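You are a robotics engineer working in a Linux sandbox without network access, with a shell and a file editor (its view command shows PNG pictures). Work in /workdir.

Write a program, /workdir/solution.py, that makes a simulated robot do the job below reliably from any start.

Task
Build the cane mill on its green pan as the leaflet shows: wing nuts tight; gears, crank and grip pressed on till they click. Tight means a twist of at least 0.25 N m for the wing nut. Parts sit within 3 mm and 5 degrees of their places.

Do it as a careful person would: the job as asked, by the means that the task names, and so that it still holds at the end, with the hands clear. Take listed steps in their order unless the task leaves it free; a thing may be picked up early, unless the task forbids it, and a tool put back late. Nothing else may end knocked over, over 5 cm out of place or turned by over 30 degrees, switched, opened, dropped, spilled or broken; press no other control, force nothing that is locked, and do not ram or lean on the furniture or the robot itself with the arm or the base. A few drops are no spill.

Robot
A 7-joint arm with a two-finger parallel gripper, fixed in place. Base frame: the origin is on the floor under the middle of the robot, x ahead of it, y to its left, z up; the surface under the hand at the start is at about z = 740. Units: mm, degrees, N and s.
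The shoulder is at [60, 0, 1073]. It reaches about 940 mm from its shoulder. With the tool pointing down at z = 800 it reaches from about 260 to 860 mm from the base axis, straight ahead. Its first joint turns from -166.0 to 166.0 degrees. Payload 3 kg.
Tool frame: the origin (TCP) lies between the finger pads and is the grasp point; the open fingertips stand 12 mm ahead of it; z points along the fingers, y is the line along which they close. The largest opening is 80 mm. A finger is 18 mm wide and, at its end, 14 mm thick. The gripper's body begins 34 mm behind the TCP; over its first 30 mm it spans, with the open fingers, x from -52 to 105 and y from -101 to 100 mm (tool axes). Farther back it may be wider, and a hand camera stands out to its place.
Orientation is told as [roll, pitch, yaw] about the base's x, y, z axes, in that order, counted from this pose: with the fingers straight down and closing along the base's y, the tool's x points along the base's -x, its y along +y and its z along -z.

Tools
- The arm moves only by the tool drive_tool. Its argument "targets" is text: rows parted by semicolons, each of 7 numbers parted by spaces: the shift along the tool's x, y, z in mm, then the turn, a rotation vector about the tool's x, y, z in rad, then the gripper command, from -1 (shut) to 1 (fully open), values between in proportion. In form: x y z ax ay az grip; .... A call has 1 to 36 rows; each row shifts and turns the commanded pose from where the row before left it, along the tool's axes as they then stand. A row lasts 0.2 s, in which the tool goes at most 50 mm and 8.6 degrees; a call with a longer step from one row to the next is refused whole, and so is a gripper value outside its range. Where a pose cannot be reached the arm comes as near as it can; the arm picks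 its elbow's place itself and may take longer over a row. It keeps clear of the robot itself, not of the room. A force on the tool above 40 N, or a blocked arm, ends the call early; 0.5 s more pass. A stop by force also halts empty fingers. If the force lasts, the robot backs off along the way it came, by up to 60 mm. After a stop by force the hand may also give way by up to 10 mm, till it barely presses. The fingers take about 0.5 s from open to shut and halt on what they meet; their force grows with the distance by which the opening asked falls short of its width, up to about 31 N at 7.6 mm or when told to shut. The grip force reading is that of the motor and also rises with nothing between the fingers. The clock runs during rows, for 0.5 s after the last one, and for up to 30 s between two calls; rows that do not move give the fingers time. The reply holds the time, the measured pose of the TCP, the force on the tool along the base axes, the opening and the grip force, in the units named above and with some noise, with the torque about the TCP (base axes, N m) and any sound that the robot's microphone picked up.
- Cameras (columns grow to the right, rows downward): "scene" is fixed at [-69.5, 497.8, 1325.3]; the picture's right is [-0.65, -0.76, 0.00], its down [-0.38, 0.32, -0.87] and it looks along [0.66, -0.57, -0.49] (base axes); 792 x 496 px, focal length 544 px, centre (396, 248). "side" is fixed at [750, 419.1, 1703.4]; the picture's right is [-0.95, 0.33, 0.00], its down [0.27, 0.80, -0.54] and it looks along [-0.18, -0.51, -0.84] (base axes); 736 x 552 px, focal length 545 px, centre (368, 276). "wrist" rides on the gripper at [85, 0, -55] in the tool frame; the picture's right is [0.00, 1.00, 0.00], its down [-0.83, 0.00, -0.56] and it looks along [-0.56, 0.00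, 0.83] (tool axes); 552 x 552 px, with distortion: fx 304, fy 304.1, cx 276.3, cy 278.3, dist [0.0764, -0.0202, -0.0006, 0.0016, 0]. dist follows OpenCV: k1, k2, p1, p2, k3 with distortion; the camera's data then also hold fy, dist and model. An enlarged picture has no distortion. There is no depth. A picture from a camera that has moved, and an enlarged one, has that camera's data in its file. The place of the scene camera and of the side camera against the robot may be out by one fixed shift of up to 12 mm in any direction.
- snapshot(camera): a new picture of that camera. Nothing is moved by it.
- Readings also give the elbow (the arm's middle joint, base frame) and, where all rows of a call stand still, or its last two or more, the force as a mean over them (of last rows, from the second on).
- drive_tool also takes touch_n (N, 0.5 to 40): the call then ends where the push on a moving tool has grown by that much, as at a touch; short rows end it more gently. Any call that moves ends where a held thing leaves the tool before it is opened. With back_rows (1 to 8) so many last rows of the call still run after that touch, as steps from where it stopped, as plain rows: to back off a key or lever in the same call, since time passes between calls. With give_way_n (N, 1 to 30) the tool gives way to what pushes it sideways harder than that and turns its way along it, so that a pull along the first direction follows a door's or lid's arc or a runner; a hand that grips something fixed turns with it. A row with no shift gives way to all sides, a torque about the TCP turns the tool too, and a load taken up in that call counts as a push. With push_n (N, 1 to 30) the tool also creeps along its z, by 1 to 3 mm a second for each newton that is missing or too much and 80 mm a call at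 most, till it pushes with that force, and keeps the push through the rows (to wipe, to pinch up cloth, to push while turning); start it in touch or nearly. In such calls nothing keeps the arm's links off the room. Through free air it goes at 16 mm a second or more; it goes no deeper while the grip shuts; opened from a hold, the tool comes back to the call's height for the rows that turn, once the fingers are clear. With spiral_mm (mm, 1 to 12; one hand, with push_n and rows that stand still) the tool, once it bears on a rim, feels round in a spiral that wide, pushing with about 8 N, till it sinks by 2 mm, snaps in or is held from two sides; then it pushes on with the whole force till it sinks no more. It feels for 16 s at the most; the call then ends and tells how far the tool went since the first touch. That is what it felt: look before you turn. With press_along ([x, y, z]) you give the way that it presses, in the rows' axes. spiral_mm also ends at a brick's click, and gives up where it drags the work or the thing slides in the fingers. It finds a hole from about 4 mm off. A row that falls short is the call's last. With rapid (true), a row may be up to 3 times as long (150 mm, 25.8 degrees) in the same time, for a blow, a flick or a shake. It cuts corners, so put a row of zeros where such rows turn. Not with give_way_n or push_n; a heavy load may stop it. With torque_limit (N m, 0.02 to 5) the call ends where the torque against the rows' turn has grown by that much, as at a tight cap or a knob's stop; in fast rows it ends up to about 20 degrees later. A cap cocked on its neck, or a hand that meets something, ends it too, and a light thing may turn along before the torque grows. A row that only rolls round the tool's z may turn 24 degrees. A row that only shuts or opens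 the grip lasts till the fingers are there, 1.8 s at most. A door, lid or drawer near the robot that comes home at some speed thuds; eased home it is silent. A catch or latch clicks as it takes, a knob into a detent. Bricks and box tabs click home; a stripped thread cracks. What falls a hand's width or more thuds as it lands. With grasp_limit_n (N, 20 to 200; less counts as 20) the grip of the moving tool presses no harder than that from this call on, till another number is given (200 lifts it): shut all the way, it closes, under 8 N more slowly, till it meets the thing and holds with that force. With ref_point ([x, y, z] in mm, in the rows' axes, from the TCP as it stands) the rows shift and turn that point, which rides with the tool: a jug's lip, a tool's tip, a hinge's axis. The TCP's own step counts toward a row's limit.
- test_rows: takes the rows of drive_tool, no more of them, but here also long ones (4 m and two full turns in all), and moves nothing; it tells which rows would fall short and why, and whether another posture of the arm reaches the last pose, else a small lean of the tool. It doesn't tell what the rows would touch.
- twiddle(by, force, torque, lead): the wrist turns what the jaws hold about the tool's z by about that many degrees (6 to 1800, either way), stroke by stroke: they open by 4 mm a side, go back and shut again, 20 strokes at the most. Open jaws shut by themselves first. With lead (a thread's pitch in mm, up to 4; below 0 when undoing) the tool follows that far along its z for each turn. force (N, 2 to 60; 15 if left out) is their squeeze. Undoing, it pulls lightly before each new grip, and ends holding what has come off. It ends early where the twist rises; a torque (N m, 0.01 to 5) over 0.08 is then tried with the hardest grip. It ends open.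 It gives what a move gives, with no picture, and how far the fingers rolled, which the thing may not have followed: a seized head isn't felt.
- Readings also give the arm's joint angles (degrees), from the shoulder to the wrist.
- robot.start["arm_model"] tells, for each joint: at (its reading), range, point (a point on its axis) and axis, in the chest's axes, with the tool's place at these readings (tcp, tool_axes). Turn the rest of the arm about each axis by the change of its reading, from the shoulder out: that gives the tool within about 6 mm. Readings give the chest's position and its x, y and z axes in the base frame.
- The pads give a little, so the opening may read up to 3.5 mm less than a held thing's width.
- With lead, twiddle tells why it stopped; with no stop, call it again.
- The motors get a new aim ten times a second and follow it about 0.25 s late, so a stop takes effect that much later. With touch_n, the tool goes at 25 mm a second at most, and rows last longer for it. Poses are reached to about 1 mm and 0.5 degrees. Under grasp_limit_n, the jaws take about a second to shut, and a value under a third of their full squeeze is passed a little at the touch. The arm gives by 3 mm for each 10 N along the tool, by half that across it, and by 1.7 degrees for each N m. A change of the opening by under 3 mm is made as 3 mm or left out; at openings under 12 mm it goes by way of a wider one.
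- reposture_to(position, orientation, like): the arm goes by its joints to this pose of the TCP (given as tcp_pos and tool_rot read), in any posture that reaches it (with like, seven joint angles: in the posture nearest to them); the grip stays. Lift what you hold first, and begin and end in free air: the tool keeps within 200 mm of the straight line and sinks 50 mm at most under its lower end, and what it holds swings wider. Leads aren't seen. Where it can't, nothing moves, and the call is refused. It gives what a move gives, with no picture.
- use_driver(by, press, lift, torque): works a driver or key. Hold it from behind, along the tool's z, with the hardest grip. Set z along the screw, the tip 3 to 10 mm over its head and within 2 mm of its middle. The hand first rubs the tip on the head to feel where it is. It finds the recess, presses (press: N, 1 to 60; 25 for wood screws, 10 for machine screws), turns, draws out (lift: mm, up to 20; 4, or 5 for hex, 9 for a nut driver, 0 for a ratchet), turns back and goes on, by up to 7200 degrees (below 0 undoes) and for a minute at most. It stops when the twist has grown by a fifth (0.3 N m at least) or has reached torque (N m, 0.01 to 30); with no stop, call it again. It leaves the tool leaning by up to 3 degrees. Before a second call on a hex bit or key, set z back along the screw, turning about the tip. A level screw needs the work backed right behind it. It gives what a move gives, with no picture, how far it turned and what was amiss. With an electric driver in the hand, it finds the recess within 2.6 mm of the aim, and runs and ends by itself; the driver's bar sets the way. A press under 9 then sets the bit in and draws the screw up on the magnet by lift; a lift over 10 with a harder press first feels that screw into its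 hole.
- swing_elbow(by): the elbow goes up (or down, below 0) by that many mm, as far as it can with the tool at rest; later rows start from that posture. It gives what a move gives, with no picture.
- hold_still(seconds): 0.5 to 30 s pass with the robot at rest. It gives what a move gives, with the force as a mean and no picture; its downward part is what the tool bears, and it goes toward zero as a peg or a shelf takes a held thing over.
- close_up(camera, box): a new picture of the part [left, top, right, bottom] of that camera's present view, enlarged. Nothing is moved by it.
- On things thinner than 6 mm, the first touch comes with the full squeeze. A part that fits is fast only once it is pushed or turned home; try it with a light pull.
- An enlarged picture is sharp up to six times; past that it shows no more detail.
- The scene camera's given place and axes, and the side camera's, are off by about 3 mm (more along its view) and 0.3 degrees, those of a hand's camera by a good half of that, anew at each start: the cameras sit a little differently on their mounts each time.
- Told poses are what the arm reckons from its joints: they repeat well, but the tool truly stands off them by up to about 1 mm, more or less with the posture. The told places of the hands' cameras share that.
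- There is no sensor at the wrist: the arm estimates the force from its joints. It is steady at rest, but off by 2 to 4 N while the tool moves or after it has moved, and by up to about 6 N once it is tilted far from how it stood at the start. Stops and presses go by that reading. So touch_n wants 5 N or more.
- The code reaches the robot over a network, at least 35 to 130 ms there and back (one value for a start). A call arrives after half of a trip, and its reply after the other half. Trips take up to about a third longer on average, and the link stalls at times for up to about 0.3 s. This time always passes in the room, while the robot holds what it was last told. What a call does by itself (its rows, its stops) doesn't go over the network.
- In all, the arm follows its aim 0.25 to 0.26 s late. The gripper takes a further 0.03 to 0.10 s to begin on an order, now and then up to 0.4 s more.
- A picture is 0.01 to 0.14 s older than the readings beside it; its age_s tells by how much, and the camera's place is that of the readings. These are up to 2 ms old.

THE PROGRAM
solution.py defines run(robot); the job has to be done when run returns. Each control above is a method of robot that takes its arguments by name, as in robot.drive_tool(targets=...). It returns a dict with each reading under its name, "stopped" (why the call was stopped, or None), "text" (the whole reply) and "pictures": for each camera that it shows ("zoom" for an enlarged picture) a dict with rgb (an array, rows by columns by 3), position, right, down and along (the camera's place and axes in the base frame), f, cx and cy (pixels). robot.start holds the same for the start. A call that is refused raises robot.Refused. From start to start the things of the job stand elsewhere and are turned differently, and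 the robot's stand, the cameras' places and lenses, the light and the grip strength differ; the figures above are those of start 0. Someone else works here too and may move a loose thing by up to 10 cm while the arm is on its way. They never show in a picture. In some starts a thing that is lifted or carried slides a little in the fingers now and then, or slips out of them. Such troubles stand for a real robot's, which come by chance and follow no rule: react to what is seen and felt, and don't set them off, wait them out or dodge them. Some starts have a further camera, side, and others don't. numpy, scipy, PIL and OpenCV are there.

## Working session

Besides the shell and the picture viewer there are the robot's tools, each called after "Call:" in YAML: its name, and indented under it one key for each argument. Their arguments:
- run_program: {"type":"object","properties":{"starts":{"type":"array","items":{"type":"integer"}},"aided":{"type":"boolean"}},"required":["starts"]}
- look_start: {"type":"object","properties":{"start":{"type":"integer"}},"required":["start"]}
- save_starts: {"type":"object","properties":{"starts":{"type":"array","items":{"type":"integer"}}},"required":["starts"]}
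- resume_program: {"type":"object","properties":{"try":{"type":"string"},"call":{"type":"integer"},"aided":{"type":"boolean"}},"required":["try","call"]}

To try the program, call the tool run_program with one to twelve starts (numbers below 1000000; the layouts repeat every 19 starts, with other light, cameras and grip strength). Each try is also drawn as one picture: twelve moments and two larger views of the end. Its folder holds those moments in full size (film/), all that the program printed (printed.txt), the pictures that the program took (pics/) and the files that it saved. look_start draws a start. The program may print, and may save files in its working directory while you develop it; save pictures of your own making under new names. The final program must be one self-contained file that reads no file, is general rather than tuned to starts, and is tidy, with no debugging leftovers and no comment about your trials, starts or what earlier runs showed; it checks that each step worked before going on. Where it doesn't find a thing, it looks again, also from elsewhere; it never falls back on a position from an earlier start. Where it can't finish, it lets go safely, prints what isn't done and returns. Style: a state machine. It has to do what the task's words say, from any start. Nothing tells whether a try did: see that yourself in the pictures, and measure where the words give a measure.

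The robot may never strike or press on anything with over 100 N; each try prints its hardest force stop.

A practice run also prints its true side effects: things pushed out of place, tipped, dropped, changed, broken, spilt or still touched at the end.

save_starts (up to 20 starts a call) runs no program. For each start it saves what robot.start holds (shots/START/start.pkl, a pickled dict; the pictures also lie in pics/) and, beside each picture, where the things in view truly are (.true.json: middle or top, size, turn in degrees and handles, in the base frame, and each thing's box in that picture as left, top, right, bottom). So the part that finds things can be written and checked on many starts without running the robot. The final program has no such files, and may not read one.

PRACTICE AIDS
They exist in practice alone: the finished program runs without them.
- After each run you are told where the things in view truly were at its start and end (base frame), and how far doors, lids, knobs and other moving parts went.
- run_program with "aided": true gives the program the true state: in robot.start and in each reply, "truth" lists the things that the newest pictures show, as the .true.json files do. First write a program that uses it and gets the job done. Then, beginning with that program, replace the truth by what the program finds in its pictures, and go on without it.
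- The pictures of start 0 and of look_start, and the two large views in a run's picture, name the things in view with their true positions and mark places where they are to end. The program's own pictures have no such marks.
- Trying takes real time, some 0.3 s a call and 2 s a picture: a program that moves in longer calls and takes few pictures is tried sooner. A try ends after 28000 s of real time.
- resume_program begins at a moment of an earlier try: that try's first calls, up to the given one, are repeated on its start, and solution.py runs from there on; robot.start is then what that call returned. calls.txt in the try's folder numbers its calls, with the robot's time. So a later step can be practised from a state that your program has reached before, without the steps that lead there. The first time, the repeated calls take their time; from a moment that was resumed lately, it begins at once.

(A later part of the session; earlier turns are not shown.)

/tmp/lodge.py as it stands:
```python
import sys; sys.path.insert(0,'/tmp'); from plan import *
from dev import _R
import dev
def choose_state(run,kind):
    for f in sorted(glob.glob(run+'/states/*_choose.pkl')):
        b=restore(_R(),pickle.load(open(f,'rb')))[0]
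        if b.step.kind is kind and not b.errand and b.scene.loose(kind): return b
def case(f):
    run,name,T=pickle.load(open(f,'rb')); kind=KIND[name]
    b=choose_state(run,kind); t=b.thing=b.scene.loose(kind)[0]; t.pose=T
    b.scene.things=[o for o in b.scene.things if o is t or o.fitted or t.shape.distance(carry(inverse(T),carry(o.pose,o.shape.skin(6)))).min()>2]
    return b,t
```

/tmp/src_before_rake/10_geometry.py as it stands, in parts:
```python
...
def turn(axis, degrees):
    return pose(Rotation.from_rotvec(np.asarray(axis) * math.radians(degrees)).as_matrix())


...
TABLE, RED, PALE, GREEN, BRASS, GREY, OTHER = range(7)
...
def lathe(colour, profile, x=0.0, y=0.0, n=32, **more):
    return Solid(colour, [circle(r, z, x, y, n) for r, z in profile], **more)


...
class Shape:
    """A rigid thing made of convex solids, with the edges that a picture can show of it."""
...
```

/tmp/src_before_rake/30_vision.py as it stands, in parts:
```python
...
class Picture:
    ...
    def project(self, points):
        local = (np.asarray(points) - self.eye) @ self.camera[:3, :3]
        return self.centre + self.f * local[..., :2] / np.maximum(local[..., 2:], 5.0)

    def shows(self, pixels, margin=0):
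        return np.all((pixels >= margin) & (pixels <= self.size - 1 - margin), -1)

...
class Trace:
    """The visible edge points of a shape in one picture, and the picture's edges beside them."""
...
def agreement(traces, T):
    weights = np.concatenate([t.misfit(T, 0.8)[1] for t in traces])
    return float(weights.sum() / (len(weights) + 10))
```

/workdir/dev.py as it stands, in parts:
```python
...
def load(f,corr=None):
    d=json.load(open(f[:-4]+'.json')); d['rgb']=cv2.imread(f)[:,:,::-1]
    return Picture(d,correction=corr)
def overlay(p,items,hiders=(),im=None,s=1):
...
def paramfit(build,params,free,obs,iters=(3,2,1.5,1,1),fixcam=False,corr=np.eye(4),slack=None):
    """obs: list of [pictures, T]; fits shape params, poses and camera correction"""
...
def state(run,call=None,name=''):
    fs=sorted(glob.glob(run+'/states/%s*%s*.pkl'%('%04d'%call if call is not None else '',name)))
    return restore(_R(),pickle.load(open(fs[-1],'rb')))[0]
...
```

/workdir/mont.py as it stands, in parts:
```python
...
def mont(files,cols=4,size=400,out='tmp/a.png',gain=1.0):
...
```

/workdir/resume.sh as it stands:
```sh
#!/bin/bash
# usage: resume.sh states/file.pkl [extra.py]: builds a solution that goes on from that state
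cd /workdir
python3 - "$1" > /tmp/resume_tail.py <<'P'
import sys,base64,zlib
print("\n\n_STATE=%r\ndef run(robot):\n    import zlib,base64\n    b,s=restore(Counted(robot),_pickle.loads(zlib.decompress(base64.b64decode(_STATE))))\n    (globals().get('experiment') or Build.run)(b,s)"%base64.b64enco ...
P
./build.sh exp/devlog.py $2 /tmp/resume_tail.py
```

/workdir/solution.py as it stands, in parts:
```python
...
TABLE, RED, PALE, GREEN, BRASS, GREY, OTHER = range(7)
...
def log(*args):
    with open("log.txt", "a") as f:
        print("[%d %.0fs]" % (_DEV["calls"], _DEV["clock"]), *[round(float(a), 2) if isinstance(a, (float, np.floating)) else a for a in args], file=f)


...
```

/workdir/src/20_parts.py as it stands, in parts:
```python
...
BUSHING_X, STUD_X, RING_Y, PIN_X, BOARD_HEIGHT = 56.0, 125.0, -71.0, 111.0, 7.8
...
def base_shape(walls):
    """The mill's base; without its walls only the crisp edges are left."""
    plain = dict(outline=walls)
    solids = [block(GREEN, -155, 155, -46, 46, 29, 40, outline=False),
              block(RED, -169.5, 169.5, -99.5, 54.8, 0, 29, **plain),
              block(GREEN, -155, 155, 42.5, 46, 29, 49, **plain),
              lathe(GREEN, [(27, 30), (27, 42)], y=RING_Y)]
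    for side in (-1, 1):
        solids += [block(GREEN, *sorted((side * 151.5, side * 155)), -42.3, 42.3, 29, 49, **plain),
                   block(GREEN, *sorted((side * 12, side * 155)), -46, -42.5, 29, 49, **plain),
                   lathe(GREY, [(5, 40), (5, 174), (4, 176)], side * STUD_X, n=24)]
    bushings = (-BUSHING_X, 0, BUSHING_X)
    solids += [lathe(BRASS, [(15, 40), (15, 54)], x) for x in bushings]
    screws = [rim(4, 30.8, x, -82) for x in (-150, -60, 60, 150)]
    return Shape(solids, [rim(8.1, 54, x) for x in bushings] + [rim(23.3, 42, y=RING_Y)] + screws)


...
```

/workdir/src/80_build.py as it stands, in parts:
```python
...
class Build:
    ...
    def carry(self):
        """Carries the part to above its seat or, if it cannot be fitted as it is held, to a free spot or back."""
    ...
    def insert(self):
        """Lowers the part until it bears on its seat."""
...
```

Call:
resume_program:
  try: "053_start189"
  call: 211
  aided: true

```text
start 189: the program ran to its end; ended at 990 s after 272 calls; force stops 0; side effects: none; picture: runs/055_start189/film.png
truly, at the start (base frame, mm): side roller middle [769.0, 212.0, 767.0], turned -72.0 degrees; side roller middle [732.0, 274.0, 810.0], turned -6.0 degrees; drive roller middle [550.0, 31.0, 822.0], turned 28.0 degrees; spacer sleeve middle [553.0, 221.0, 796.0], turned -79.0 degrees; spacer sleeve middle [568.0, 142.0, 796.0], turned -79.0 degrees; mill bridge middle [724.0, -458.0, 750.0], turned -108.0 degrees; juice strainer middle [458.0, 186.0, 756.0], turned 114.0 degrees; wing nut middle [418.0, -248.0, 751.0], turned 146.0 degrees; wing nut middle [409.0, -79.0, 751.0], turned -30.0 degrees; brass gear middle [354.0, -384.0, 754.0], turned 164.0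 degrees; steel gear middle [711.0, -196.0, 752.0], turned 92.0 degrees; steel gear middle [499.0, -586.0, 752.0], turned -119.0 degrees; mill crank middle [597.0, -472.0, 752.0], turned 94.0 degrees; crank grip middle [388.0, -601.0, 754.0], turned 31.0 degrees
truly, at the end (base frame, mm): side roller middle [582.0, -256.0, 852.0], turned -73.0 degrees; side roller middle [582.0, -144.0, 852.0], turned -97.0 degrees; drive roller middle [582.0, -200.0, 865.0], turned 0.0 degrees; spacer sleeve middle [582.0, -325.0, 828.0], turned 169.0 degrees; spacer sleeve middle [582.0, -75.0, 828.0], turned 99.0 degrees; mill bridge middle [724.0, -458.0, 750.0], turned -108.0 degrees; juice strainer middle [512.0, -200.0, 786.0], turned 87.0 degrees; wing nut middle [418.0, -248.0, 751.0], turned 146.0 degrees; wing nut middle [409.0, -79.0, 751.0], turned -30.0 degrees; brass gear middle [354.0, -384.0, 754.0], turned 164.0 degrees; steel gear middle [711.0, -196.0, 752.0], turned 92.0 degrees; steel gear middle [499.0, -586.0, 752.0], turned -119.0 degrees; mill crank middle [597.0, -472.0, 752.0], turned 94.0 degrees; crank grip middle [388.0, -601.0, 754.0], turned 31.0 degrees; peg board middle [560.0, 182.0, 754.0], turned -79.0 degrees
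Looking again for: sleeve
Done.
```

```bash
cd /workdir; cut -c1-150 runs/055_start189/log.txt | head -90
```

```text
[211 0s]   EXP 0.19 [448.8 -90.3 837. ]
[213 364s]   posture True [  4.1  -8.5 -18.  155.9  -4.9  32.5  84. ] [-13.1  -8.1   0.  156.   -0.1  32.2  80.7] (np.float64(0.6881973502099853), 0.1
[220 374s]   EXP 0.01 [448.6 -55.3 832.4]
[227 385s]   recognise sleeve 1.39 0.92 [ 447. -142.  750.] 1.0
[227 385s]   EXP lies 1.85 -36.14 [-0. -1.  0.]
[227 385s]   EXP 0.45 [ 408.5 -142.2  755.4]
[236 406s]   recognise sleeve 1.22 0.73 [ 471. -142.  749.] 0.69
[236 406s]   EXP lodged [  2.2 -11.8   8.8] [0.6]
[236 406s] STATE choose sleeve
[237 413s]   posture True [-18.8  -2.7 -14.5 147.2  47.1  48.5  50.6] [-32.8  -2.7  -0.4 147.1  47.7  49.   50.3] (np.float64(0.8935246858157725), 0.1
[239 415s]   posture True [-18.2   5.2 -13.9 146.3  54.7  45.   42.4] [-32.4   5.    0.2 146.6  53.5  44.   43.2] (np.float64(0.5349976198252895), 0.1
[241 417s]   confirm sleeve 0.88 0 [0.  0.3 0.4] 0.01
[242 417s] STATE improvise sleeve
[242 417s]   shove from [-12.8  -8.6 -18.8] tilt [0.] by [-17.1 -47.    0. ]
[242 417s] STATE approach sleeve
[246 439s]   confirm sleeve 0.83 0 [0.4 0.3 0.5] 0.31
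[246 439s] STATE shove sleeve
[248 446s]   shoved stopped in row 9: the force on the tool changed by as much as was asked; the commanded pose now lies on the row's line, as far alo
[249 448s] STATE choose sleeve
[251 452s]   confirm sleeve 0.75 0 [5.2 7.9 0.1] 2.14
[256 458s]   posture True [-16.9  -0.2  14.6 137.3 -17.8  60.6  69.9] [ -2.2  -0.3  -0.  137.3 -17.9  60.7  70. ] (np.float64(0.6752500408728389), 0.1
[258 460s]   posture True [-16.7   8.2  13.6 138.8 -22.5  51.9  75. ] [ -2.5   8.   -0.4 138.9 -20.3  51.2  73.4] (np.float64(0.6678353540797972), 0.1
[262 466s]   posture True [-17.3  -5.5 -15.3 147.8  26.1  51.2 -19.6] [-32.2  -5.2  -0.4 147.5  27.7  52.1 -20.6] (np.float64(0.3098511387554688), 0.2
[265 468s]   scrutinising sleeve 0.77
[265 468s]   leaning 0.77 (np.float64(0.7386290446773401), 0.28598426856807113)
[265 468s]   scrutinised sleeve 0.77 (np.float64(0.7386290446773401), 0.28598426856807113)
[265 468s] STATE improvise sleeve
[265 468s]   shove from [-16.2   1.9 -21.9] tilt [15.] by [-17.1 -47.    0. ]
[265 468s] STATE approach sleeve
[268 487s]   confirm sleeve 0.86 0 [ 0.2 -0.  -0.1] 0.06
[268 487s] STATE shove sleeve
[270 494s]   shoved stopped in row 8: the force on the tool changed by as much as was asked; the commanded pose now lies on the row's line, as far alo
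[271 496s] STATE choose sleeve
[274 501s]   confirm sleeve 0.71 0 [ 3.7  6.6 -0.5] 0.15
[279 507s]   posture True [-12.6  -0.2  10.2 137.3 -18.   60.8  69.9] [ -2.4  -0.5  -0.  137.4 -17.9  60.8  69.8] (np.float64(1.0602976464485583), 0.1
[286 514s]   scrutinising sleeve 0.71
[286 514s]   leaning 0.71 (np.float64(0.8021153715609134), 0.07944275292685825)
[286 514s]   scrutinised sleeve 0.71 (np.float64(0.8021153715609134), 0.07944275292685825)
[286 514s] STATE improvise sleeve
[286 514s]   shove from [-13.6  -9.3 -16.5] tilt [30.] by [-17.1 -47.    0. ]
[286 514s] STATE approach sleeve
[290 536s]   confirm sleeve 0.82 0 [-0.6  0.6  0.1] 0.12
[290 536s] STATE shove sleeve
[292 542s]   shoved stopped in row 8: the force on the tool changed by as much as was asked; the commanded pose now lies on the row's line, as far alo
[293 544s] STATE choose sleeve
[295 546s]   confirm sleeve 0.82 0 [ 4.6  5.4 -0.2] 0.23
[302 553s]   scrutinising sleeve 0.71
[302 553s]   leaning 0.77 (np.float64(0.4790574187877102), 26.531962718455528)
[302 553s]   scrutinised sleeve 0.77 (np.float64(0.4790574187877102), 26.531962718455528)
[302 553s] STATE improvise sleeve
[302 553s]   shove from [-13.7   8.6 -21.9] tilt [15.] by [-17.1 -47.    0. ]
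[302 553s] STATE approach sleeve
[305 581s]   confirm sleeve 0.86 0 [ 0.1  0.  -0.2] 0.13
[305 581s] STATE shove sleeve
[307 588s]   shoved stopped in row 7: the force on the tool changed by as much as was asked; the commanded pose now lies on the row's line, as far alo
[308 590s] STATE choose sleeve
[311 595s]   confirm sleeve 0.7 0 [ 2.6  6.3 -0.3] 0.28
[322 606s]   scrutinising sleeve 0.72
[322 606s]   leaning 0.72 (np.float64(0.41732878962276465), 0.02932803185932413)
[322 606s]   scrutinised sleeve 0.72 (np.float64(0.41732878962276465), 0.02932803185932413)
[322 606s] STATE improvise sleeve
[322 606s]   shove from [-16.   5. -22.] tilt [15.] by [-17.1 -47.    0. ]
[322 606s] STATE approach sleeve
[323 638s]   posture True [  -7.6   -4.6    0.   157.2  -34.3   25.4 -171.8] [  18.2   -5.3  -26.5  156.8  -37.8   26.9 -169.5] (np.float64(1.00160148
[325 641s]   posture True [  14.4    6.3  -23.9  155.6  -43.2   16.6 -162.8] [  30.2    7.4  -38.9  156.2  -37.6   15.1 -167. ] (np.float64(0.70687242
[328 643s]   confirm sleeve 0.91 0 [-0.6  0.2  0.1] 0.13
[328 643s] STATE shove sleeve
[330 650s]   shoved stopped in row 7: the force on the tool changed by as much as was asked; the commanded pose now lies on the row's line, as far alo
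[331 651s] STATE choose sleeve
[332 654s]   posture True [ 33.6  -3.8 -50.2 157.3 -92.8  25.4 -50. ] [-16.8  -2.4   0.1 157.3 -92.3  22.6 -49.5] (np.float64(0.597902523655877), 0.28
[334 657s]   confirm sleeve 0.73 0 [ 1.5  6.7 -0.2] 1.7
[338 661s]   posture True [ -9.2  -1.2 -18.8 151.9   9.1  29.5 -96. ] [-27.7  -1.1  -0.1 152.   10.3  29.2 -96.8] (np.float64(0.43934202872554934), 0.
[342 665s]   scrutinising sleeve 0.68
[342 665s]   leaning 0.68 (np.float64(0.3726749521575857), 0.10546097386915537)
[342 665s]   scrutinised sleeve 0.68 (np.float64(0.3726749521575857), 0.10546097386915537)
[342 665s] STATE improvise sleeve
[342 665s]   shove from [-13.4   3.8 -24.4] tilt [30.] by [-17.1 -47.    0. ]
[342 665s] STATE approach sleeve
[345 698s]   confirm sleeve 0.76 0 [ 0.1 -0.  -0. ] 0.08
[345 698s] STATE shove sleeve
[347 706s]   shoved stopped in row 11: the force on the tool changed by as much as was asked; the commanded pose now lies on the row's line, as far al
[348 708s] STATE choose sleeve
[349 709s]   posture True [ -7.2  -3.4 -11.  158.2 -93.9  22.2 -49.4] [-18.1  -3.1   0.1 158.  -93.9  22.  -49.1] (np.float64(1.1163914274903268), 0.3
[351 710s]   confirm sleeve 0.85 0 [ 4.4 11.  -0.6] 3.64
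[353 712s]   posture True [ -6.   -7.   -9.8 159.4 -86.4  24.  -55.4] [-16.5  -7.1   0.7 159.5 -85.6  23.  -55.8] (np.float64(1.2090947728413524), 0.2
[356 716s]   posture True [-12.1  -1.5 -16.2 152.6   9.7  29.1 -96.8] [-28.1  -1.5  -0.1 152.6  10.3  29.1 -97.2] (np.float64(0.4231460230155493), 0.0
[360 720s]   scrutinising sleeve 0.74
[360 720s]   leaning 0.79 (np.float64(1.4529649161818496), 90.18856928958583)
[360 720s]   scrutinised sleeve 0.79 (np.float64(1.4529649161818496), 90.18856928958583)
[360 720s] STATE improvise sleeve
```

View /workdir/runs/055_start189/film.png

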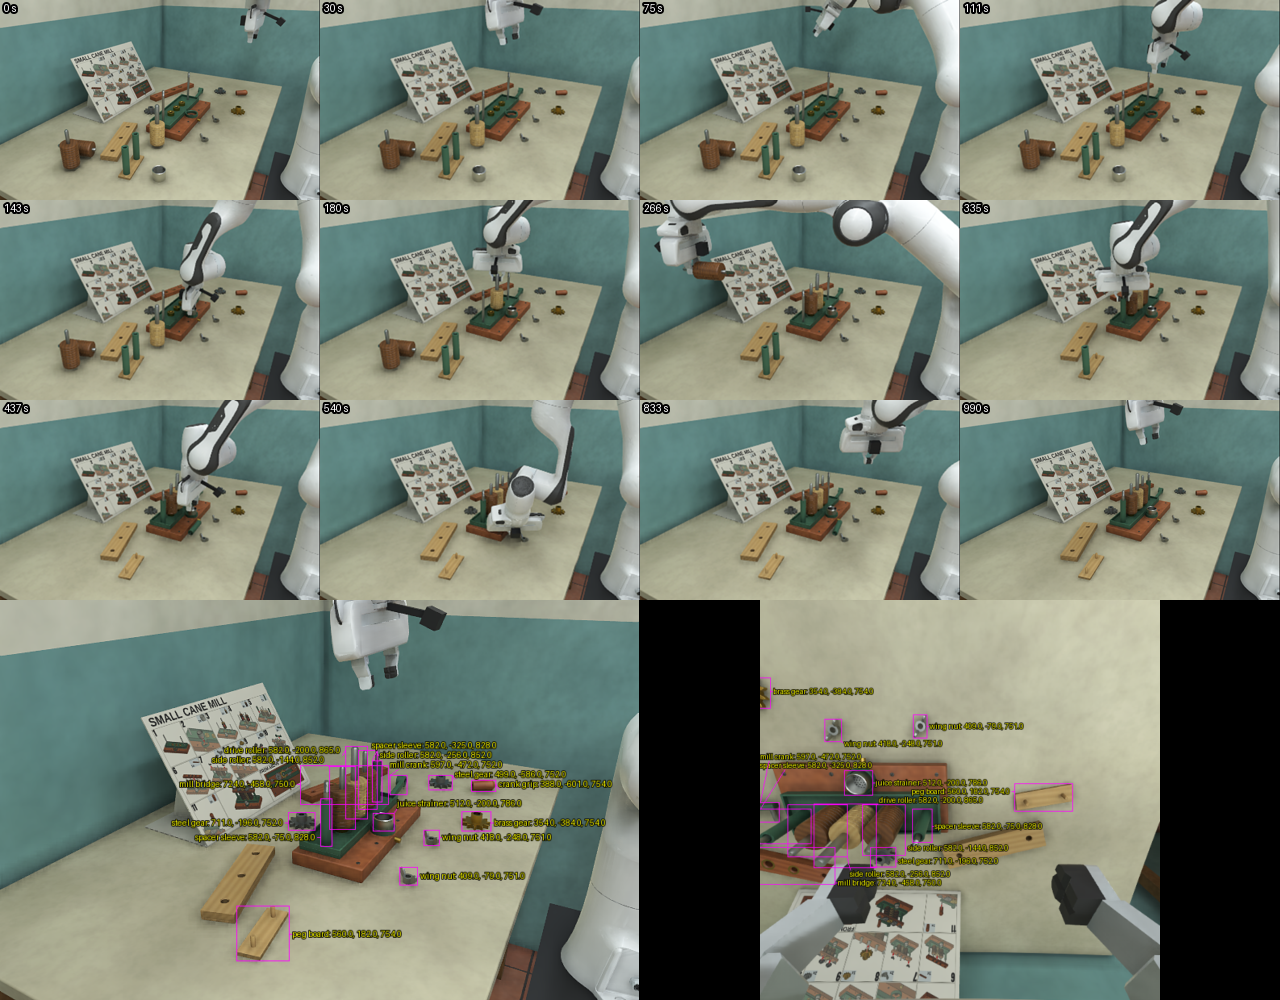

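```bash
cd /workdir; grep -E "shove |shoved|confirm|move|rescue|width" runs/055_start189/log.txt | sed 's/stopped in row \([0-9]*\):[^[]*/row \1 /' | cut -c1-170 | head -60; awk '/^== 248 /,/^== 249 /' runs/055_start189/replies.txt | cut -c1-400; python3 - <<'E'
import sys; sys.path.insert(0,'/tmp'); from c import *
r='runs/055_start189'
ims=[pic(r,c).rgb[:,:,::-1] for c in (241,246,251,268)]
mont(ims,4,480)
E
```

```text
[241 417s]   confirm sleeve 0.88 0 [0.  0.3 0.4] 0.01
[242 417s]   shove from [-12.8  -8.6 -18.8] tilt [0.] by [-17.1 -47.    0. ]
[246 439s]   confirm sleeve 0.83 0 [0.4 0.3 0.5] 0.31
[246 439s] STATE shove sleeve
[248 446s]   shoved row 9 [-0.6  5.6  0.1] [ -6.2 -10.5  -0.7]
[251 452s]   confirm sleeve 0.75 0 [5.2 7.9 0.1] 2.14
[265 468s]   shove from [-16.2   1.9 -21.9] tilt [15.] by [-17.1 -47.    0. ]
[268 487s]   confirm sleeve 0.86 0 [ 0.2 -0.  -0.1] 0.06
[268 487s] STATE shove sleeve
[270 494s]   shoved row 8 [-0.3  5.7  1.8] [-4.1 -8.   0. ]
[274 501s]   confirm sleeve 0.71 0 [ 3.7  6.6 -0.5] 0.15
[286 514s]   shove from [-13.6  -9.3 -16.5] tilt [30.] by [-17.1 -47.    0. ]
[290 536s]   confirm sleeve 0.82 0 [-0.6  0.6  0.1] 0.12
[290 536s] STATE shove sleeve
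[292 542s]   shoved row 8 [-2.3  5.7  2.7] [-4.3 -6.4  1.2]
[295 546s]   confirm sleeve 0.82 0 [ 4.6  5.4 -0.2] 0.23
[302 553s]   shove from [-13.7   8.6 -21.9] tilt [15.] by [-17.1 -47.    0. ]
[305 581s]   confirm sleeve 0.86 0 [ 0.1  0.  -0.2] 0.13
[305 581s] STATE shove sleeve
[307 588s]   shoved row 7 [-1.7  5.5  2.4] [-3.2 -6.2  0.3]
[311 595s]   confirm sleeve 0.7 0 [ 2.6  6.3 -0.3] 0.28
[322 606s]   shove from [-16.   5. -22.] tilt [15.] by [-17.1 -47.    0. ]
[328 643s]   confirm sleeve 0.91 0 [-0.6  0.2  0.1] 0.13
[328 643s] STATE shove sleeve
[330 650s]   shoved row 7 [-0.8  6.4 -1.2] [-3.2 -6.6  0.6]
[334 657s]   confirm sleeve 0.73 0 [ 1.5  6.7 -0.2] 1.7
[342 665s]   shove from [-13.4   3.8 -24.4] tilt [30.] by [-17.1 -47.    0. ]
[345 698s]   confirm sleeve 0.76 0 [ 0.1 -0.  -0. ] 0.08
[345 698s] STATE shove sleeve
[347 706s]   shoved row 11 [0.  5.2 1.1] [ -8.4 -11.9   0.5]
[351 710s]   confirm sleeve 0.85 0 [ 4.4 11.  -0.6] 3.64
[360 720s]   shove from [-14.7 -10.6 -21.3] tilt [15.] by [-17.1 -47.    0. ]
[363 739s]   confirm sleeve 0.84 0 [ 0.2  0.  -0.6] 0.31
[363 739s] STATE shove sleeve
[365 746s]   shoved row 8 [0.  6.1 1.1] [-5.4 -7.3 -0. ]
[368 750s]   confirm sleeve 0.91 0 [ 6.1  7.5 -0.3] 0.19
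[377 759s]   shove from [-14.3 -11.7 -21.3] tilt [15.] by [-17.1 -47.    0. ]
[383 784s]   confirm sleeve 0.91 0 [ 0.1  0.3 -0. ] 0.08
[383 784s] STATE shove sleeve
[385 790s]   shoved row 8 [-0.6  6.3  0.2] [-5.1 -6.9 -0.2]
[392 804s]   confirm sleeve 0.92 0 [ 2.8  6.7 -0.1] 1.54
[401 814s]   shove from [-16.8 -11.8 -18.4] tilt [21.1] by [-17.1 -47.    0. ]
[405 838s]   confirm sleeve 0.9 0 [ 0.4 -0.3  0.5] 0.03
[405 838s] STATE shove sleeve
[407 845s]   shoved row 9 [0.9 1.4 3.6] [ -5.6 -11.2   1.9]
[413 857s]   confirm sleeve 0.92 0 [ 3.8  9.9 -0.6] 1.61
[422 868s]   shove from [-25.8  -7.8 -11.1] tilt [21.1] by [-43.3 -25.    0. ]
[426 894s]   confirm sleeve 0.87 0 [ 0.3 -0.5  0.7] 0.15
[426 894s] STATE shove sleeve
[428 903s]   shoved None [2.1 3.3 4.1] [-43.3 -25.1  -0. ]
[432 909s]   confirm sleeve 0.15 0 [-0.2  2.   0. ] 1.88
[438 917s]   confirm sleeve 0.17 0 [ 0.4  2.9 -0. ] 0.99
[442 922s]   confirm sleeve 0.89 0 [ 0.2  0.  -0.3] 0.02
[451 933s]   move 5.92 True grasp at [-3.  0. 92.] w 22 tilt [0.] at [ 435.6 -159.5  750.3]
[457 948s]   confirm sleeve 0.84 0 [ 0.3 -0.5 -0.1] 0.18
[461 954s]   width 20.1 22 32.4 [0.2 1.  1.5]
[479 981s]   confirm sleeve 0.86 0 [-0.3 -0.3 -0.1] 0.38
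== 248 drive_tool {'touch_n': 15} 21 
 clock: 445.9
tcp_pos: [456.1, -85.6, 762.0]
tool_rot: [0.0, 0.2, 0.2]
contact_force: [-0.6, 5.6, 0.1]
ft_torque: [-0.29, -0.11, 0.02]
grip_width: 0.0
grip_force: 25.5
joint angles: [-17.0, 20.6, 3.0, 152.2, -8.5, 7.5, -6.0]
elbow: [241.1, -51.0, 1339.9]
joints allow a turn about the tool's z of: [180.0, -250.0]
chest position: [0.2, 0.0, 1072.9]
chest axes: [[1.0, 0.0, 0.0], [0.0, 1.0, -0.0001], [0.0, 0.0001, 1.0]]
stopped in row 9: the force on the tool changed by as much as was asked; the commanded pose now lies on the row's line, as far along as the tool got
== 249 drive_tool {} 6 
```

View /workdir/tmp/a.png

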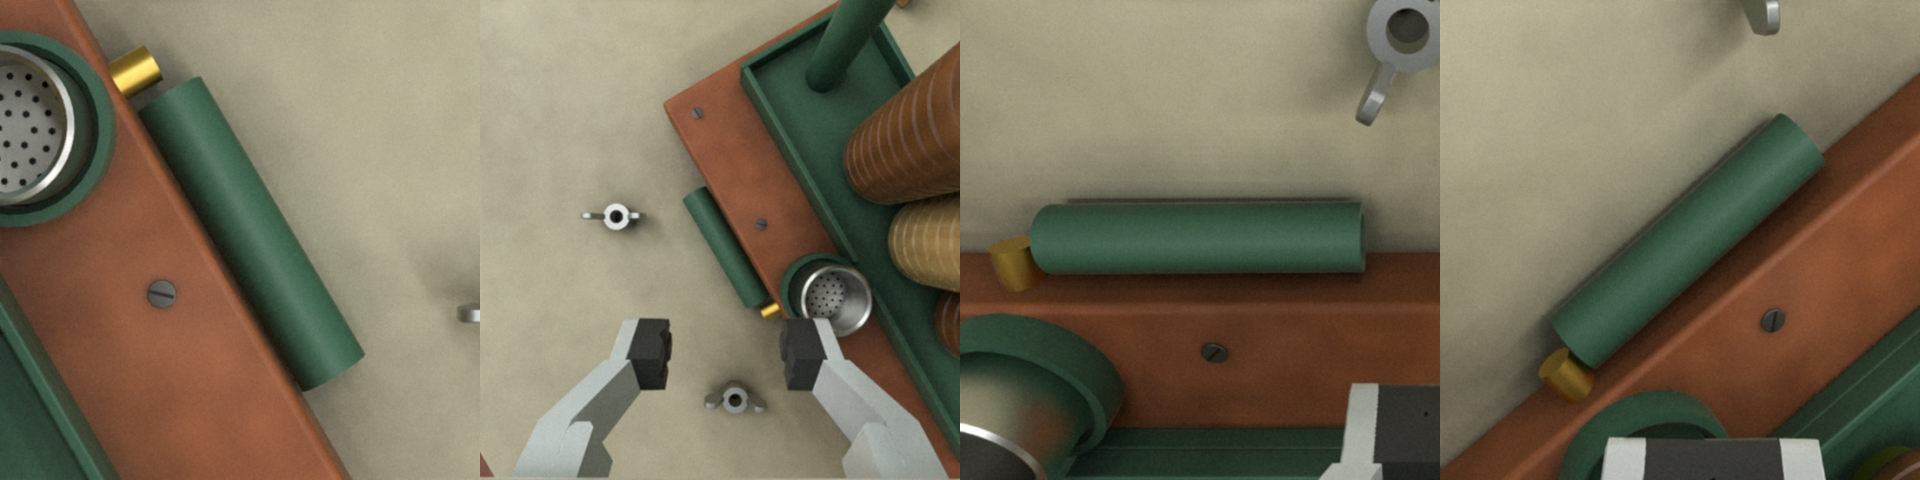

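```bash
cd /workdir; cat > /tmp/a8.py <<'E'
import sys; sys.path.insert(0,'/tmp'); from c import *
r='runs/055_start189'
b=state(r,242,'improvise')
calls=[int(l.split()[1]) for l in open(r+'/replies.txt') if l.startswith('==') and 'close_up' in l]
ps=[]
for f in sorted(glob.glob(r+'/pics/*_zoom.png')):
    p=load(f,b.arm.correction)
    q=p.project(carry(b.scene.mill,(0,-106,20)))
    if p.shows(q,60) and np.linalg.norm(p.eye-carry(b.scene.mill,(0,-106,20)))<300 and np.linalg.norm(p.project(carry(b.scene.mill,(10,-106,20)))-q)>22: ps.append(p)
print(len(ps))
def build(r,y,z,x): return Shape([lathe(BRASS,[(r,99.5),(r,y)],x,z,place=turn(X,90))],spacing=1)
ps=ps[:14]
best=max(((np.mean([agreement([Trace(p,build(5.5,y,z,0),b.scene.mill,1.5)],b.scene.mill) for p in ps]),y,z) for y in (110,112,114,116) for z in range(12,30,2)))
print(best)
par,obs,_=paramfit(build,dict(r=5.5,y=best[1],z=best[2],x=0),['r','y','z'],[[ps,b.scene.mill]],iters=(2,1.5,1,1),fixcam=True,corr=b.arm.correction,slack=(.01,)*6)
print(par)
ims=[]
for p in ps[:12]:
    im=overlay(p,[(build(**par),b.scene.mill)]); q=p.project(carry(b.scene.mill,(0,-106,20))).astype(int)
    ims.append(im[max(0,q[1]-60):q[1]+60,max(0,q[0]-60):q[0]+60])
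mont(ims,6,240)
E
python3 /tmp/a8.py; grep -n "BASE\b" src/3*.py src/5*.py src/70*.py | grep -v "of(BASE)" | cut -c1-170; cat src/35_finding.py | sed -n 1,140p
```

```text
46
(np.float64(0.4198160479833072), 112, 20)
{'r': np.float64(5.249377859971764), 'y': np.float64(112.23729438578324), 'z': np.float64(20.45166202004621), 'x': 0}
src/50_scene.py:8:        self.fitted = kind in (BASE, LEAFLET)
src/50_scene.py:52:        return BASE.shape.distance(carry(inverse(self.mill), np.r_[point[:2], self.floor + 20][None]))[0] < 60
src/70_eyes.py:216:        sure = 0.3 if kind is BASE else sure
src/70_eyes.py:248:        self.scan([BASE])
src/70_eyes.py:327:            if thing.picture and thing.kind is not BASE:


# ---------------------------------------------------------------- telling things by their colour

def chroma(rgb):
    """Logarithms of red over green, blue over green, and green."""
    r, g, b = np.log(cv2.GaussianBlur(rgb.astype(np.float32), (0, 0), 1.0) + 4).transpose(2, 0, 1)
    return r - g, b - g, g


def commonest_tint(picture):
    """The muted colour that fills most of the picture beside the hand."""
    free = picture.silhouette(hand_shape(round(picture.opening)), picture.tool) == 0
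    a, b, _ = chroma(picture.rgb)
    counts, reds, blues = np.histogram2d(a[free], b[free], 60, ((-0.25, 0.35), (-0.48, 0.12)))
    i, j = np.unravel_index(cv2.GaussianBlur(counts, (0, 0), 2).argmax(), counts.shape)
    return table_tint(picture, (reds[i], blues[j]))


def table_tint(picture, tint):
    """The colour of the table in this picture, sought near the given one."""
    a, b, _ = chroma(picture.rgb[::3, ::3])
    near = (np.abs(a - tint[0]) < 0.042) & (np.abs(b - tint[1]) < 0.06)
    return (np.median(a[near]), np.median(b[near])) if near.mean() > 0.1 else tint


def colours(picture, tint):
    """The material that each pixel shows. Steel mirrors the table, so fine detail counts as steel too."""
    tint = table_tint(picture, tint)
    a, b, light = chroma(picture.rgb)
    a, b = a - tint[0], b - tint[1]
    detail = np.abs(light - cv2.GaussianBlur(light, (0, 0), 2.5 * math.sqrt(picture.f / 320)))
    dark = light < np.percentile(light[::4, ::4], 80) - 1.1
    return np.select([a < -0.13, (a > 0.12) & (a > 0.03 - 0.7 * b), (a > 0.08) & (a > -0.42 * b) & (b < -0.13),
                      b < -0.33, (b > 0.07) | (detail > 0.06) | dark],
                     [GREEN, RED, PALE, BRASS, GREY], TABLE).astype(np.uint8)


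def grown(mask, pixels):
    size = 2 * int(round(pixels)) + 1
    return cv2.dilate(mask.astype(np.uint8), cv2.getStructuringElement(cv2.MORPH_ELLIPSE, (size, size))) > 0


class Sighting:
    """A picture sorted into materials, without what known things cover."""

    def __init__(self, picture, tint, known):
        self.picture = picture
        self.labels = colours(picture, tint)
        self.covered = np.zeros(self.labels.shape, bool)
        for shape, T in known:
            self.cover(shape, T)

    def cover(self, shape, T):
        distance = np.linalg.norm(carry(T, shape.middle) - self.picture.eye)
        margin = min(3.5 * self.picture.f / distance, self.picture.f / 80)
        self.covered |= grown(self.picture.silhouette(shape, T), margin)

    def table_outline(self):
        """Corners, in the picture, of the largest stretch of bare table."""
        bare = cv2.morphologyEx((self.labels == TABLE).astype(np.uint8), cv2.MORPH_OPEN, np.ones((9, 9), np.uint8))
        outlines = cv2.findContours(bare, cv2.RETR_EXTERNAL, cv2.CHAIN_APPROX_SIMPLE)[0]
        wide = [o for o in outlines if cv2.contourArea(o) > 0.15 * max(map(cv2.contourArea, outlines))]
        return cv2.convexHull(np.vstack(wide)) if wide else None

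    def patches(self, colour, within):
        """Pixels of each patch of this colour that no known thing explains, the largest first."""
        mask = (self.labels == colour) & ~self.covered & within
        if colour == GREY:
            mask &= ~grown(np.isin(self.labels, (RED, PALE, GREEN, BRASS)), 2)
            mask &= grown(~grown(~grown(mask, 1), 4), 8)
        count, parts = cv2.connectedComponents(grown(mask, self.picture.f / 130).astype(np.uint8))
        found = []
        for index in range(1, count):
            pixels = np.argwhere((parts == index) & mask)[:, ::-1]
            distance = np.linalg.norm(self.picture.ground(pixels.mean(0), TABLE_Z) - self.picture.eye)
            if len(pixels) * (distance / self.picture.f) ** 2 > (70 if colour == GREY else 200):
                found.append(pixels)
        return sorted(found, key=len, reverse=True)

    def share(self, solid, T):
        """How much of the solid lies in the picture and is not covered."""
        pixels = self.picture.project(carry(T, solid.skin(6)))
        columns, rows = pixels[self.picture.shows(pixels)].astype(int).T
        return np.sum(~self.covered[rows, columns]) / len(pixels)

    def _votes(self, colour):
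        """What each pixel says for a thing of this colour being over it, and against one ending beside it."""
        same = (self.labels == colour) & ~self.covered
        bare = (self.labels == TABLE) & ~self.covered
        return np.where(same, 1, np.where(bare, 0 if colour == GREY else -1, 0.2)).astype(np.float32), same

    def match(self, kind, T):
        """How well the colours agree with the thing at T (1 at best)."""
        inside = self.picture.silhouette(kind.shape, T, kind.colour) > 0
        seen = inside & ~self.covered
        if seen.sum() < max(20, 0.3 * inside.sum()):
            return 0.0
        votes, same = self._votes(kind.colour)
        whole, width = self.picture.silhouette(kind.shape, T), math.sqrt(inside.sum()) / 12
        halo = grown(whole, 2 * width + 2) & ~grown(whole, width)
        return float(votes[seen].mean() - 0.6 * same[halo].sum() / (halo.sum() + 1))

    def guesses(self, kind, patch, floor):
        """Poses of the kind, lying at the height floor, that lay its colour over the patch."""
        picture, shape = self.picture, kind.shape
        distance = np.linalg.norm(picture.ground(patch.mean(0), floor) - picture.eye)
        shrink = min(1.0, distance / picture.f / max(shape.radius / 25, 1.5))
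        pad = int(2.2 * shape.radius * picture.f / distance * shrink) + 4
        votes, same = (cv2.copyMakeBorder(cv2.resize(m.astype(np.float32), None, fx=shrink, fy=shrink,
                                                     interpolation=cv2.INTER_AREA), *[pad] * 4, cv2.BORDER_CONSTANT)
                       for m in self._votes(kind.colour))
        solids = [s for s in shape.solids if s.colour == kind.colour]
        spots = np.round((patch + 0.5) * shrink - 0.5).astype(int) + pad
        low, high = spots.min(0) - pad // 5, spots.max(0) + pad // 5
        window = np.s_[max(low[1] - pad, 0):high[1] + pad + 1, max(low[0] - pad, 0):high[0] + pad + 1]
        corner = np.maximum(low - pad, 0)
        found = []
        for rest in kind.rests:
            anchor = carry(rest, solids[0].corners.mean(0))
            foot = picture.ground(patch.mean(0), floor + anchor[2])
            scored = []
            for yaw in kind.yaws(rest):
                T = pose(at=foot) @ turn(Z, yaw) @ pose(at=-anchor) @ rest
                inside = np.zeros((2 * pad + 1, 2 * pad + 1), np.uint8)
                for solid in solids:
                    pixels = (picture.project(carry(T, solid.corners)) - patch.mean(0)) * shrink + pad
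                    cv2.fillConvexPoly(inside, cv2.convexHull((pixels * 8).astype(np.int32)), 1, shift=3)
                halo = grown(inside, 3) & ~grown(inside, 1)
                score = (cv2.matchTemplate(votes[window], inside / np.float32(inside.sum() + 1), cv2.TM_CCORR)
                         - 0.6 * cv2.matchTemplate(same[window], halo / np.float32(halo.sum() + 1), cv2.TM_CCORR))
                _, best, _, where = cv2.minMaxLoc(score)
                moved = picture.ground((corner + where + 0.5) / shrink - 0.5, foot[2]) - foot
                scored.append((best, pose(at=moved) @ T))
            peaks = [s for i, s in enumerate(scored)
                     if s[0] >= max(scored[i - 1][0], scored[(i + 1) % len(scored)][0]) or kind.colour == GREY]
            found += [(score, rank, T) for rank, (score, T) in enumerate(sorted(peaks, key=lambda s: -s[0]))]
        found.sort(key=lambda s: -s[0])
        return [T for i, (score, rank, T) in enumerate(found)
                if (i < 8 or rank < 3) and score > max(0.2, found[0][0] - 0.25)]
```

View /workdir/tmp/a.png

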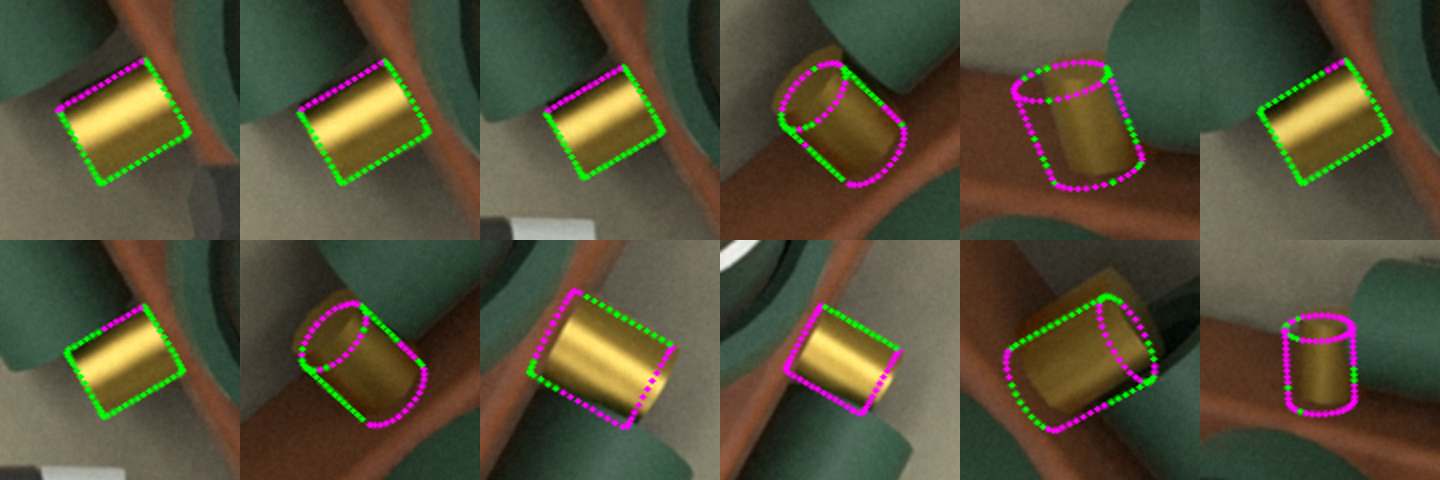

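```bash
cd /workdir; python3 - <<'E'
p='src/20_parts.py'; s=open(p).read()
s=s.replace('''              lathe(GREEN, [(27, 30), (27, 42)], y=RING_Y)]''','''              lathe(GREEN, [(27, 30), (27, 42)], y=RING_Y),
              lathe(BRASS, [(5, 99.5), (5, 113.5)], y=19, n=12, place=turn(X, 90), outline=False)]''')
open(p,'w').write(s)
E
(echo; echo "WALL, WALL_X = 'back', 20"; cat exp/lodge.py) > /tmp/lx.py; ./resume.sh runs/053_start184/states/0215_carry.pkl /tmp/lx.py; python3 -m py_compile solution.py && echo ok
cat > /tmp/l.sh <<'E'
#!/bin/bash
grep -E "EXP|  shove |shoved|confirm|  move|rescue|width|dragged|FAULT|Error|give_up|STATE search|  check" /workdir/runs/$1/log.txt | sed 's/stopped in row \([0-9]*\):[^[]*/row \1 /' | tr -s ' ' | cut -c1-150 | head -${2:-50}
E
chmod +x /tmp/l.sh
```

```text
ok
```

Call:
resume_program:
  try: "053_start184"
  call: 215
  aided: true

```text
start 184: the program crashed; ended at 363 s after 16 calls; force stops 0; side effects: none; picture: runs/056_start184/film.png
truly, at the start (base frame, mm): side roller middle [817.0, 458.0, 810.0], turned -128.0 degrees; side roller middle [764.0, 403.0, 767.0], turned -90.0 degrees; drive roller middle [367.0, 283.0, 822.0], turned 29.0 degrees; spacer sleeve middle [469.0, 442.0, 796.0], turned -108.0 degrees; spacer sleeve middle [444.0, 366.0, 796.0], turned -108.0 degrees; mill bridge middle [615.0, -293.0, 750.0], turned -89.0 degrees; juice strainer middle [391.0, 107.0, 756.0], turned 113.0 degrees; wing nut middle [734.0, 271.0, 751.0], turned 15.0 degrees; wing nut middle [447.0, 534.0, 751.0], turned 148.0 degrees; brass gear middle [713.0, -134.0, 754.0], turned -176.0 degrees; steel gear middle [706.0, 98.0, 752.0], turned 21.0 degrees; steel gear middle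 [443.0, -224.0, 752.0], turned -32.0 degrees; mill crank middle [545.0, -304.0, 752.0], turned -87.0 degrees; crank grip middle [786.0, -206.0, 754.0], turned -175.0 degrees
truly, at the end (base frame, mm): side roller middle [582.0, 44.0, 852.0], turned 4.0 degrees; side roller middle [582.0, 156.0, 852.0], turned 125.0 degrees; drive roller middle [582.0, 100.0, 865.0], turned -62.0 degrees; spacer sleeve middle [660.0, 80.0, 750.0], turned 13.0 degrees; spacer sleeve middle [581.0, 225.0, 828.0], turned -95.0 degrees; mill bridge middle [615.0, -293.0, 750.0], turned -89.0 degrees; juice strainer middle [511.0, 99.0, 786.0], turned 111.0 degrees; wing nut middle [734.0, 271.0, 751.0], turned 15.0 degrees; wing nut middle [447.0, 534.0, 751.0], turned 148.0 degrees; brass gear middle [713.0, -134.0, 754.0], turned -176.0 degrees; steel gear middle [706.0, 98.0, 752.0], turned 21.0 degrees; steel gear middle [443.0, -224.0, 752.0], turned -32.0 degrees; mill crank middle [545.0, -304.0, 752.0], turned -87.0 degrees; crank grip middle [786.0, -206.0, 754.0], turned -175.0 degrees; cane mill leaflet middle [912.0, 71.0, 873.0], turned -88.0 degrees
Traceback (most recent call last):
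  File "solution.py", line 2914, in run
    (globals().get('experiment') or Build.run)(b,s)
    ~~~~~~~~~~~~~~~~~~~~~~~~~~~~~~~~~~~~~~~~~~^^^^^
  File "solution.py", line 2900, in experiment
    tool = go(fingers(x, y - 38, 15), 0)
  File "solution.py", line 2882, in go
    assert np.isfinite(cost[k]) and P.travel(raised(tools[k], 60), postures[k])
           ^^^^^^^^^^^^^^^^^^^^^^^^^^^^^^^^^^^^^^^^^^^^^^^^^^^^^^^^^^^^^^^^^^^^
AssertionError
```

```bash
/tmp/l.sh 056_start184
```

```text
[215 0s] EXP 0.62 [672.2 28.9 838.1]
[224 354s] EXP 0.0 [671.7 -6. 832.8]
[231 362s] EXP lies -0.59 -23.93 [-0.2 1. 0. ]
[231 362s] EXP inf [699.8 78.4 755.8]
```

```bash
cd /workdir; (echo; echo "WALL, WALL_X = 'back', -85"; cat exp/lodge.py) > /tmp/lx.py; ./resume.sh runs/053_start184/states/0215_carry.pkl /tmp/lx.py; python3 -m py_compile solution.py && echo ok
```

```text
ok
```

Call:
resume_program:
  try: "053_start184"
  call: 215
  aided: true

```text
start 184: the program ran to its end; ended at 963 s after 131 calls; force stops 0; side effects: none; picture: runs/057_start184/film.png
truly, at the start (base frame, mm): side roller middle [817.0, 458.0, 810.0], turned -128.0 degrees; side roller middle [764.0, 403.0, 767.0], turned -90.0 degrees; drive roller middle [367.0, 283.0, 822.0], turned 29.0 degrees; spacer sleeve middle [469.0, 442.0, 796.0], turned -108.0 degrees; spacer sleeve middle [444.0, 366.0, 796.0], turned -108.0 degrees; mill bridge middle [615.0, -293.0, 750.0], turned -89.0 degrees; juice strainer middle [391.0, 107.0, 756.0], turned 113.0 degrees; wing nut middle [734.0, 271.0, 751.0], turned 15.0 degrees; wing nut middle [447.0, 534.0, 751.0], turned 148.0 degrees; brass gear middle [713.0, -134.0, 754.0], turned -176.0 degrees; steel gear middle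 [706.0, 98.0, 752.0], turned 21.0 degrees; steel gear middle [443.0, -224.0, 752.0], turned -32.0 degrees; mill crank middle [545.0, -304.0, 752.0], turned -87.0 degrees; crank grip middle [786.0, -206.0, 754.0], turned -175.0 degrees
truly, at the end (base frame, mm): side roller middle [582.0, 44.0, 852.0], turned 4.0 degrees; side roller middle [582.0, 156.0, 852.0], turned 125.0 degrees; drive roller middle [582.0, 100.0, 865.0], turned -62.0 degrees; spacer sleeve middle [652.0, 237.0, 750.0], turned 7.0 degrees; spacer sleeve middle [581.0, 225.0, 828.0], turned -95.0 degrees; mill bridge middle [615.0, -293.0, 750.0], turned -89.0 degrees; juice strainer middle [511.0, 99.0, 786.0], turned 111.0 degrees; wing nut middle [734.0, 271.0, 751.0], turned 15.0 degrees; wing nut middle [447.0, 534.0, 751.0], turned 148.0 degrees; brass gear middle [713.0, -134.0, 754.0], turned -176.0 degrees; steel gear middle [706.0, 98.0, 752.0], turned 21.0 degrees; steel gear middle [443.0, -224.0, 752.0], turned -32.0 degrees; mill crank middle [545.0, -304.0, 752.0], turned -87.0 degrees; crank grip middle [786.0, -206.0, 754.0], turned -175.0 degrees
Looking again for: sleeve
Not done: sleeve
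```

```bash
cd /workdir; /tmp/l.sh $(ls runs | tail -1)
```

```text
[215 0s] EXP 0.39 [672.4 133.9 838.1]
[223 347s] EXP 0.01 [671.9 99. 832.8]
[230 356s] EXP lies -1.55 -23.98 [-0.2 1. 0. ]
[230 356s] EXP 0.42 [700. 182.4 755.8]
[239 375s] EXP lodged [ -2.1 -12. 9.7] [1.]
[242 382s] confirm sleeve 0.83 0 [-1.2 0.3 0.3] 0.28
[243 382s] shove from [-17.6 5.9 115.1] tilt [21.1] by [25. 43.3 0. ]
[249 414s] confirm sleeve 0.89 0 [0.1 0.2 0.2] 0.34
[251 424s] shoved None [-1.1 -1. 0.9] [24.1 43.3 -0.3]
[257 433s] confirm sleeve 0.36 0 [ -1. -22. 0.] 1.81
[261 438s] confirm sleeve 0.92 0 [-22.8 -24.1 0.3] 1.97
[271 451s] shove from [-13.8 1.7 117.5] tilt [30.] by [25. 43.3 0. ]
[274 473s] confirm sleeve 0.88 0 [0.2 0. 0.5] 0.36
[276 483s] shoved None [-1.7 0.1 0.2] [23.1 44.3 -0. ]
[281 491s] confirm sleeve 0.32 0 [ 0.4 -5.6 0.1] 4.5
[285 496s] confirm sleeve 0.28 0 [ 0.1 -1. 0. ] 4.4
[287 496s] STATE search sleeve
[292 506s] confirm sleeve 0.86 0 [-1. 0.9 0.5] 0.12
[306 554s] confirm sleeve 0.9 0 [-0.3 0.1 0.1] 0.05
[309 585s] confirm sleeve 0.88 0 [-0. 0. 0.] 0.04
[312 616s] confirm sleeve 0.89 0 [0. 0. 0.] 0.04
[315 647s] confirm sleeve 0.88 0 [-0. -0. 0.] 0.04
[318 678s] confirm sleeve 0.88 0 [-0. 0. -0.] 0.02
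[321 709s] confirm sleeve 0.89 0 [0.1 0. 0.1] 0.18
[324 740s] confirm sleeve 0.88 0 [0.2 0.3 0.1] 0.02
[327 771s] confirm sleeve 0.87 0 [ 0. -0.1 0. ] 0.08
[330 802s] confirm sleeve 0.88 0 [-0. 0. -0.] 0.07
[333 833s] confirm sleeve 0.88 0 [-0.1 -0. -0.1] 0.06
[336 864s] confirm sleeve 0.87 0 [0.1 0. 0.1] 0.08
[339 896s] confirm sleeve 0.88 0 [-0. -0. 0.] 0.05
[342 927s] confirm sleeve 0.88 0 [ 0. 0. -0.] 0.06
[343 927s] STATE give_up sleeve
```

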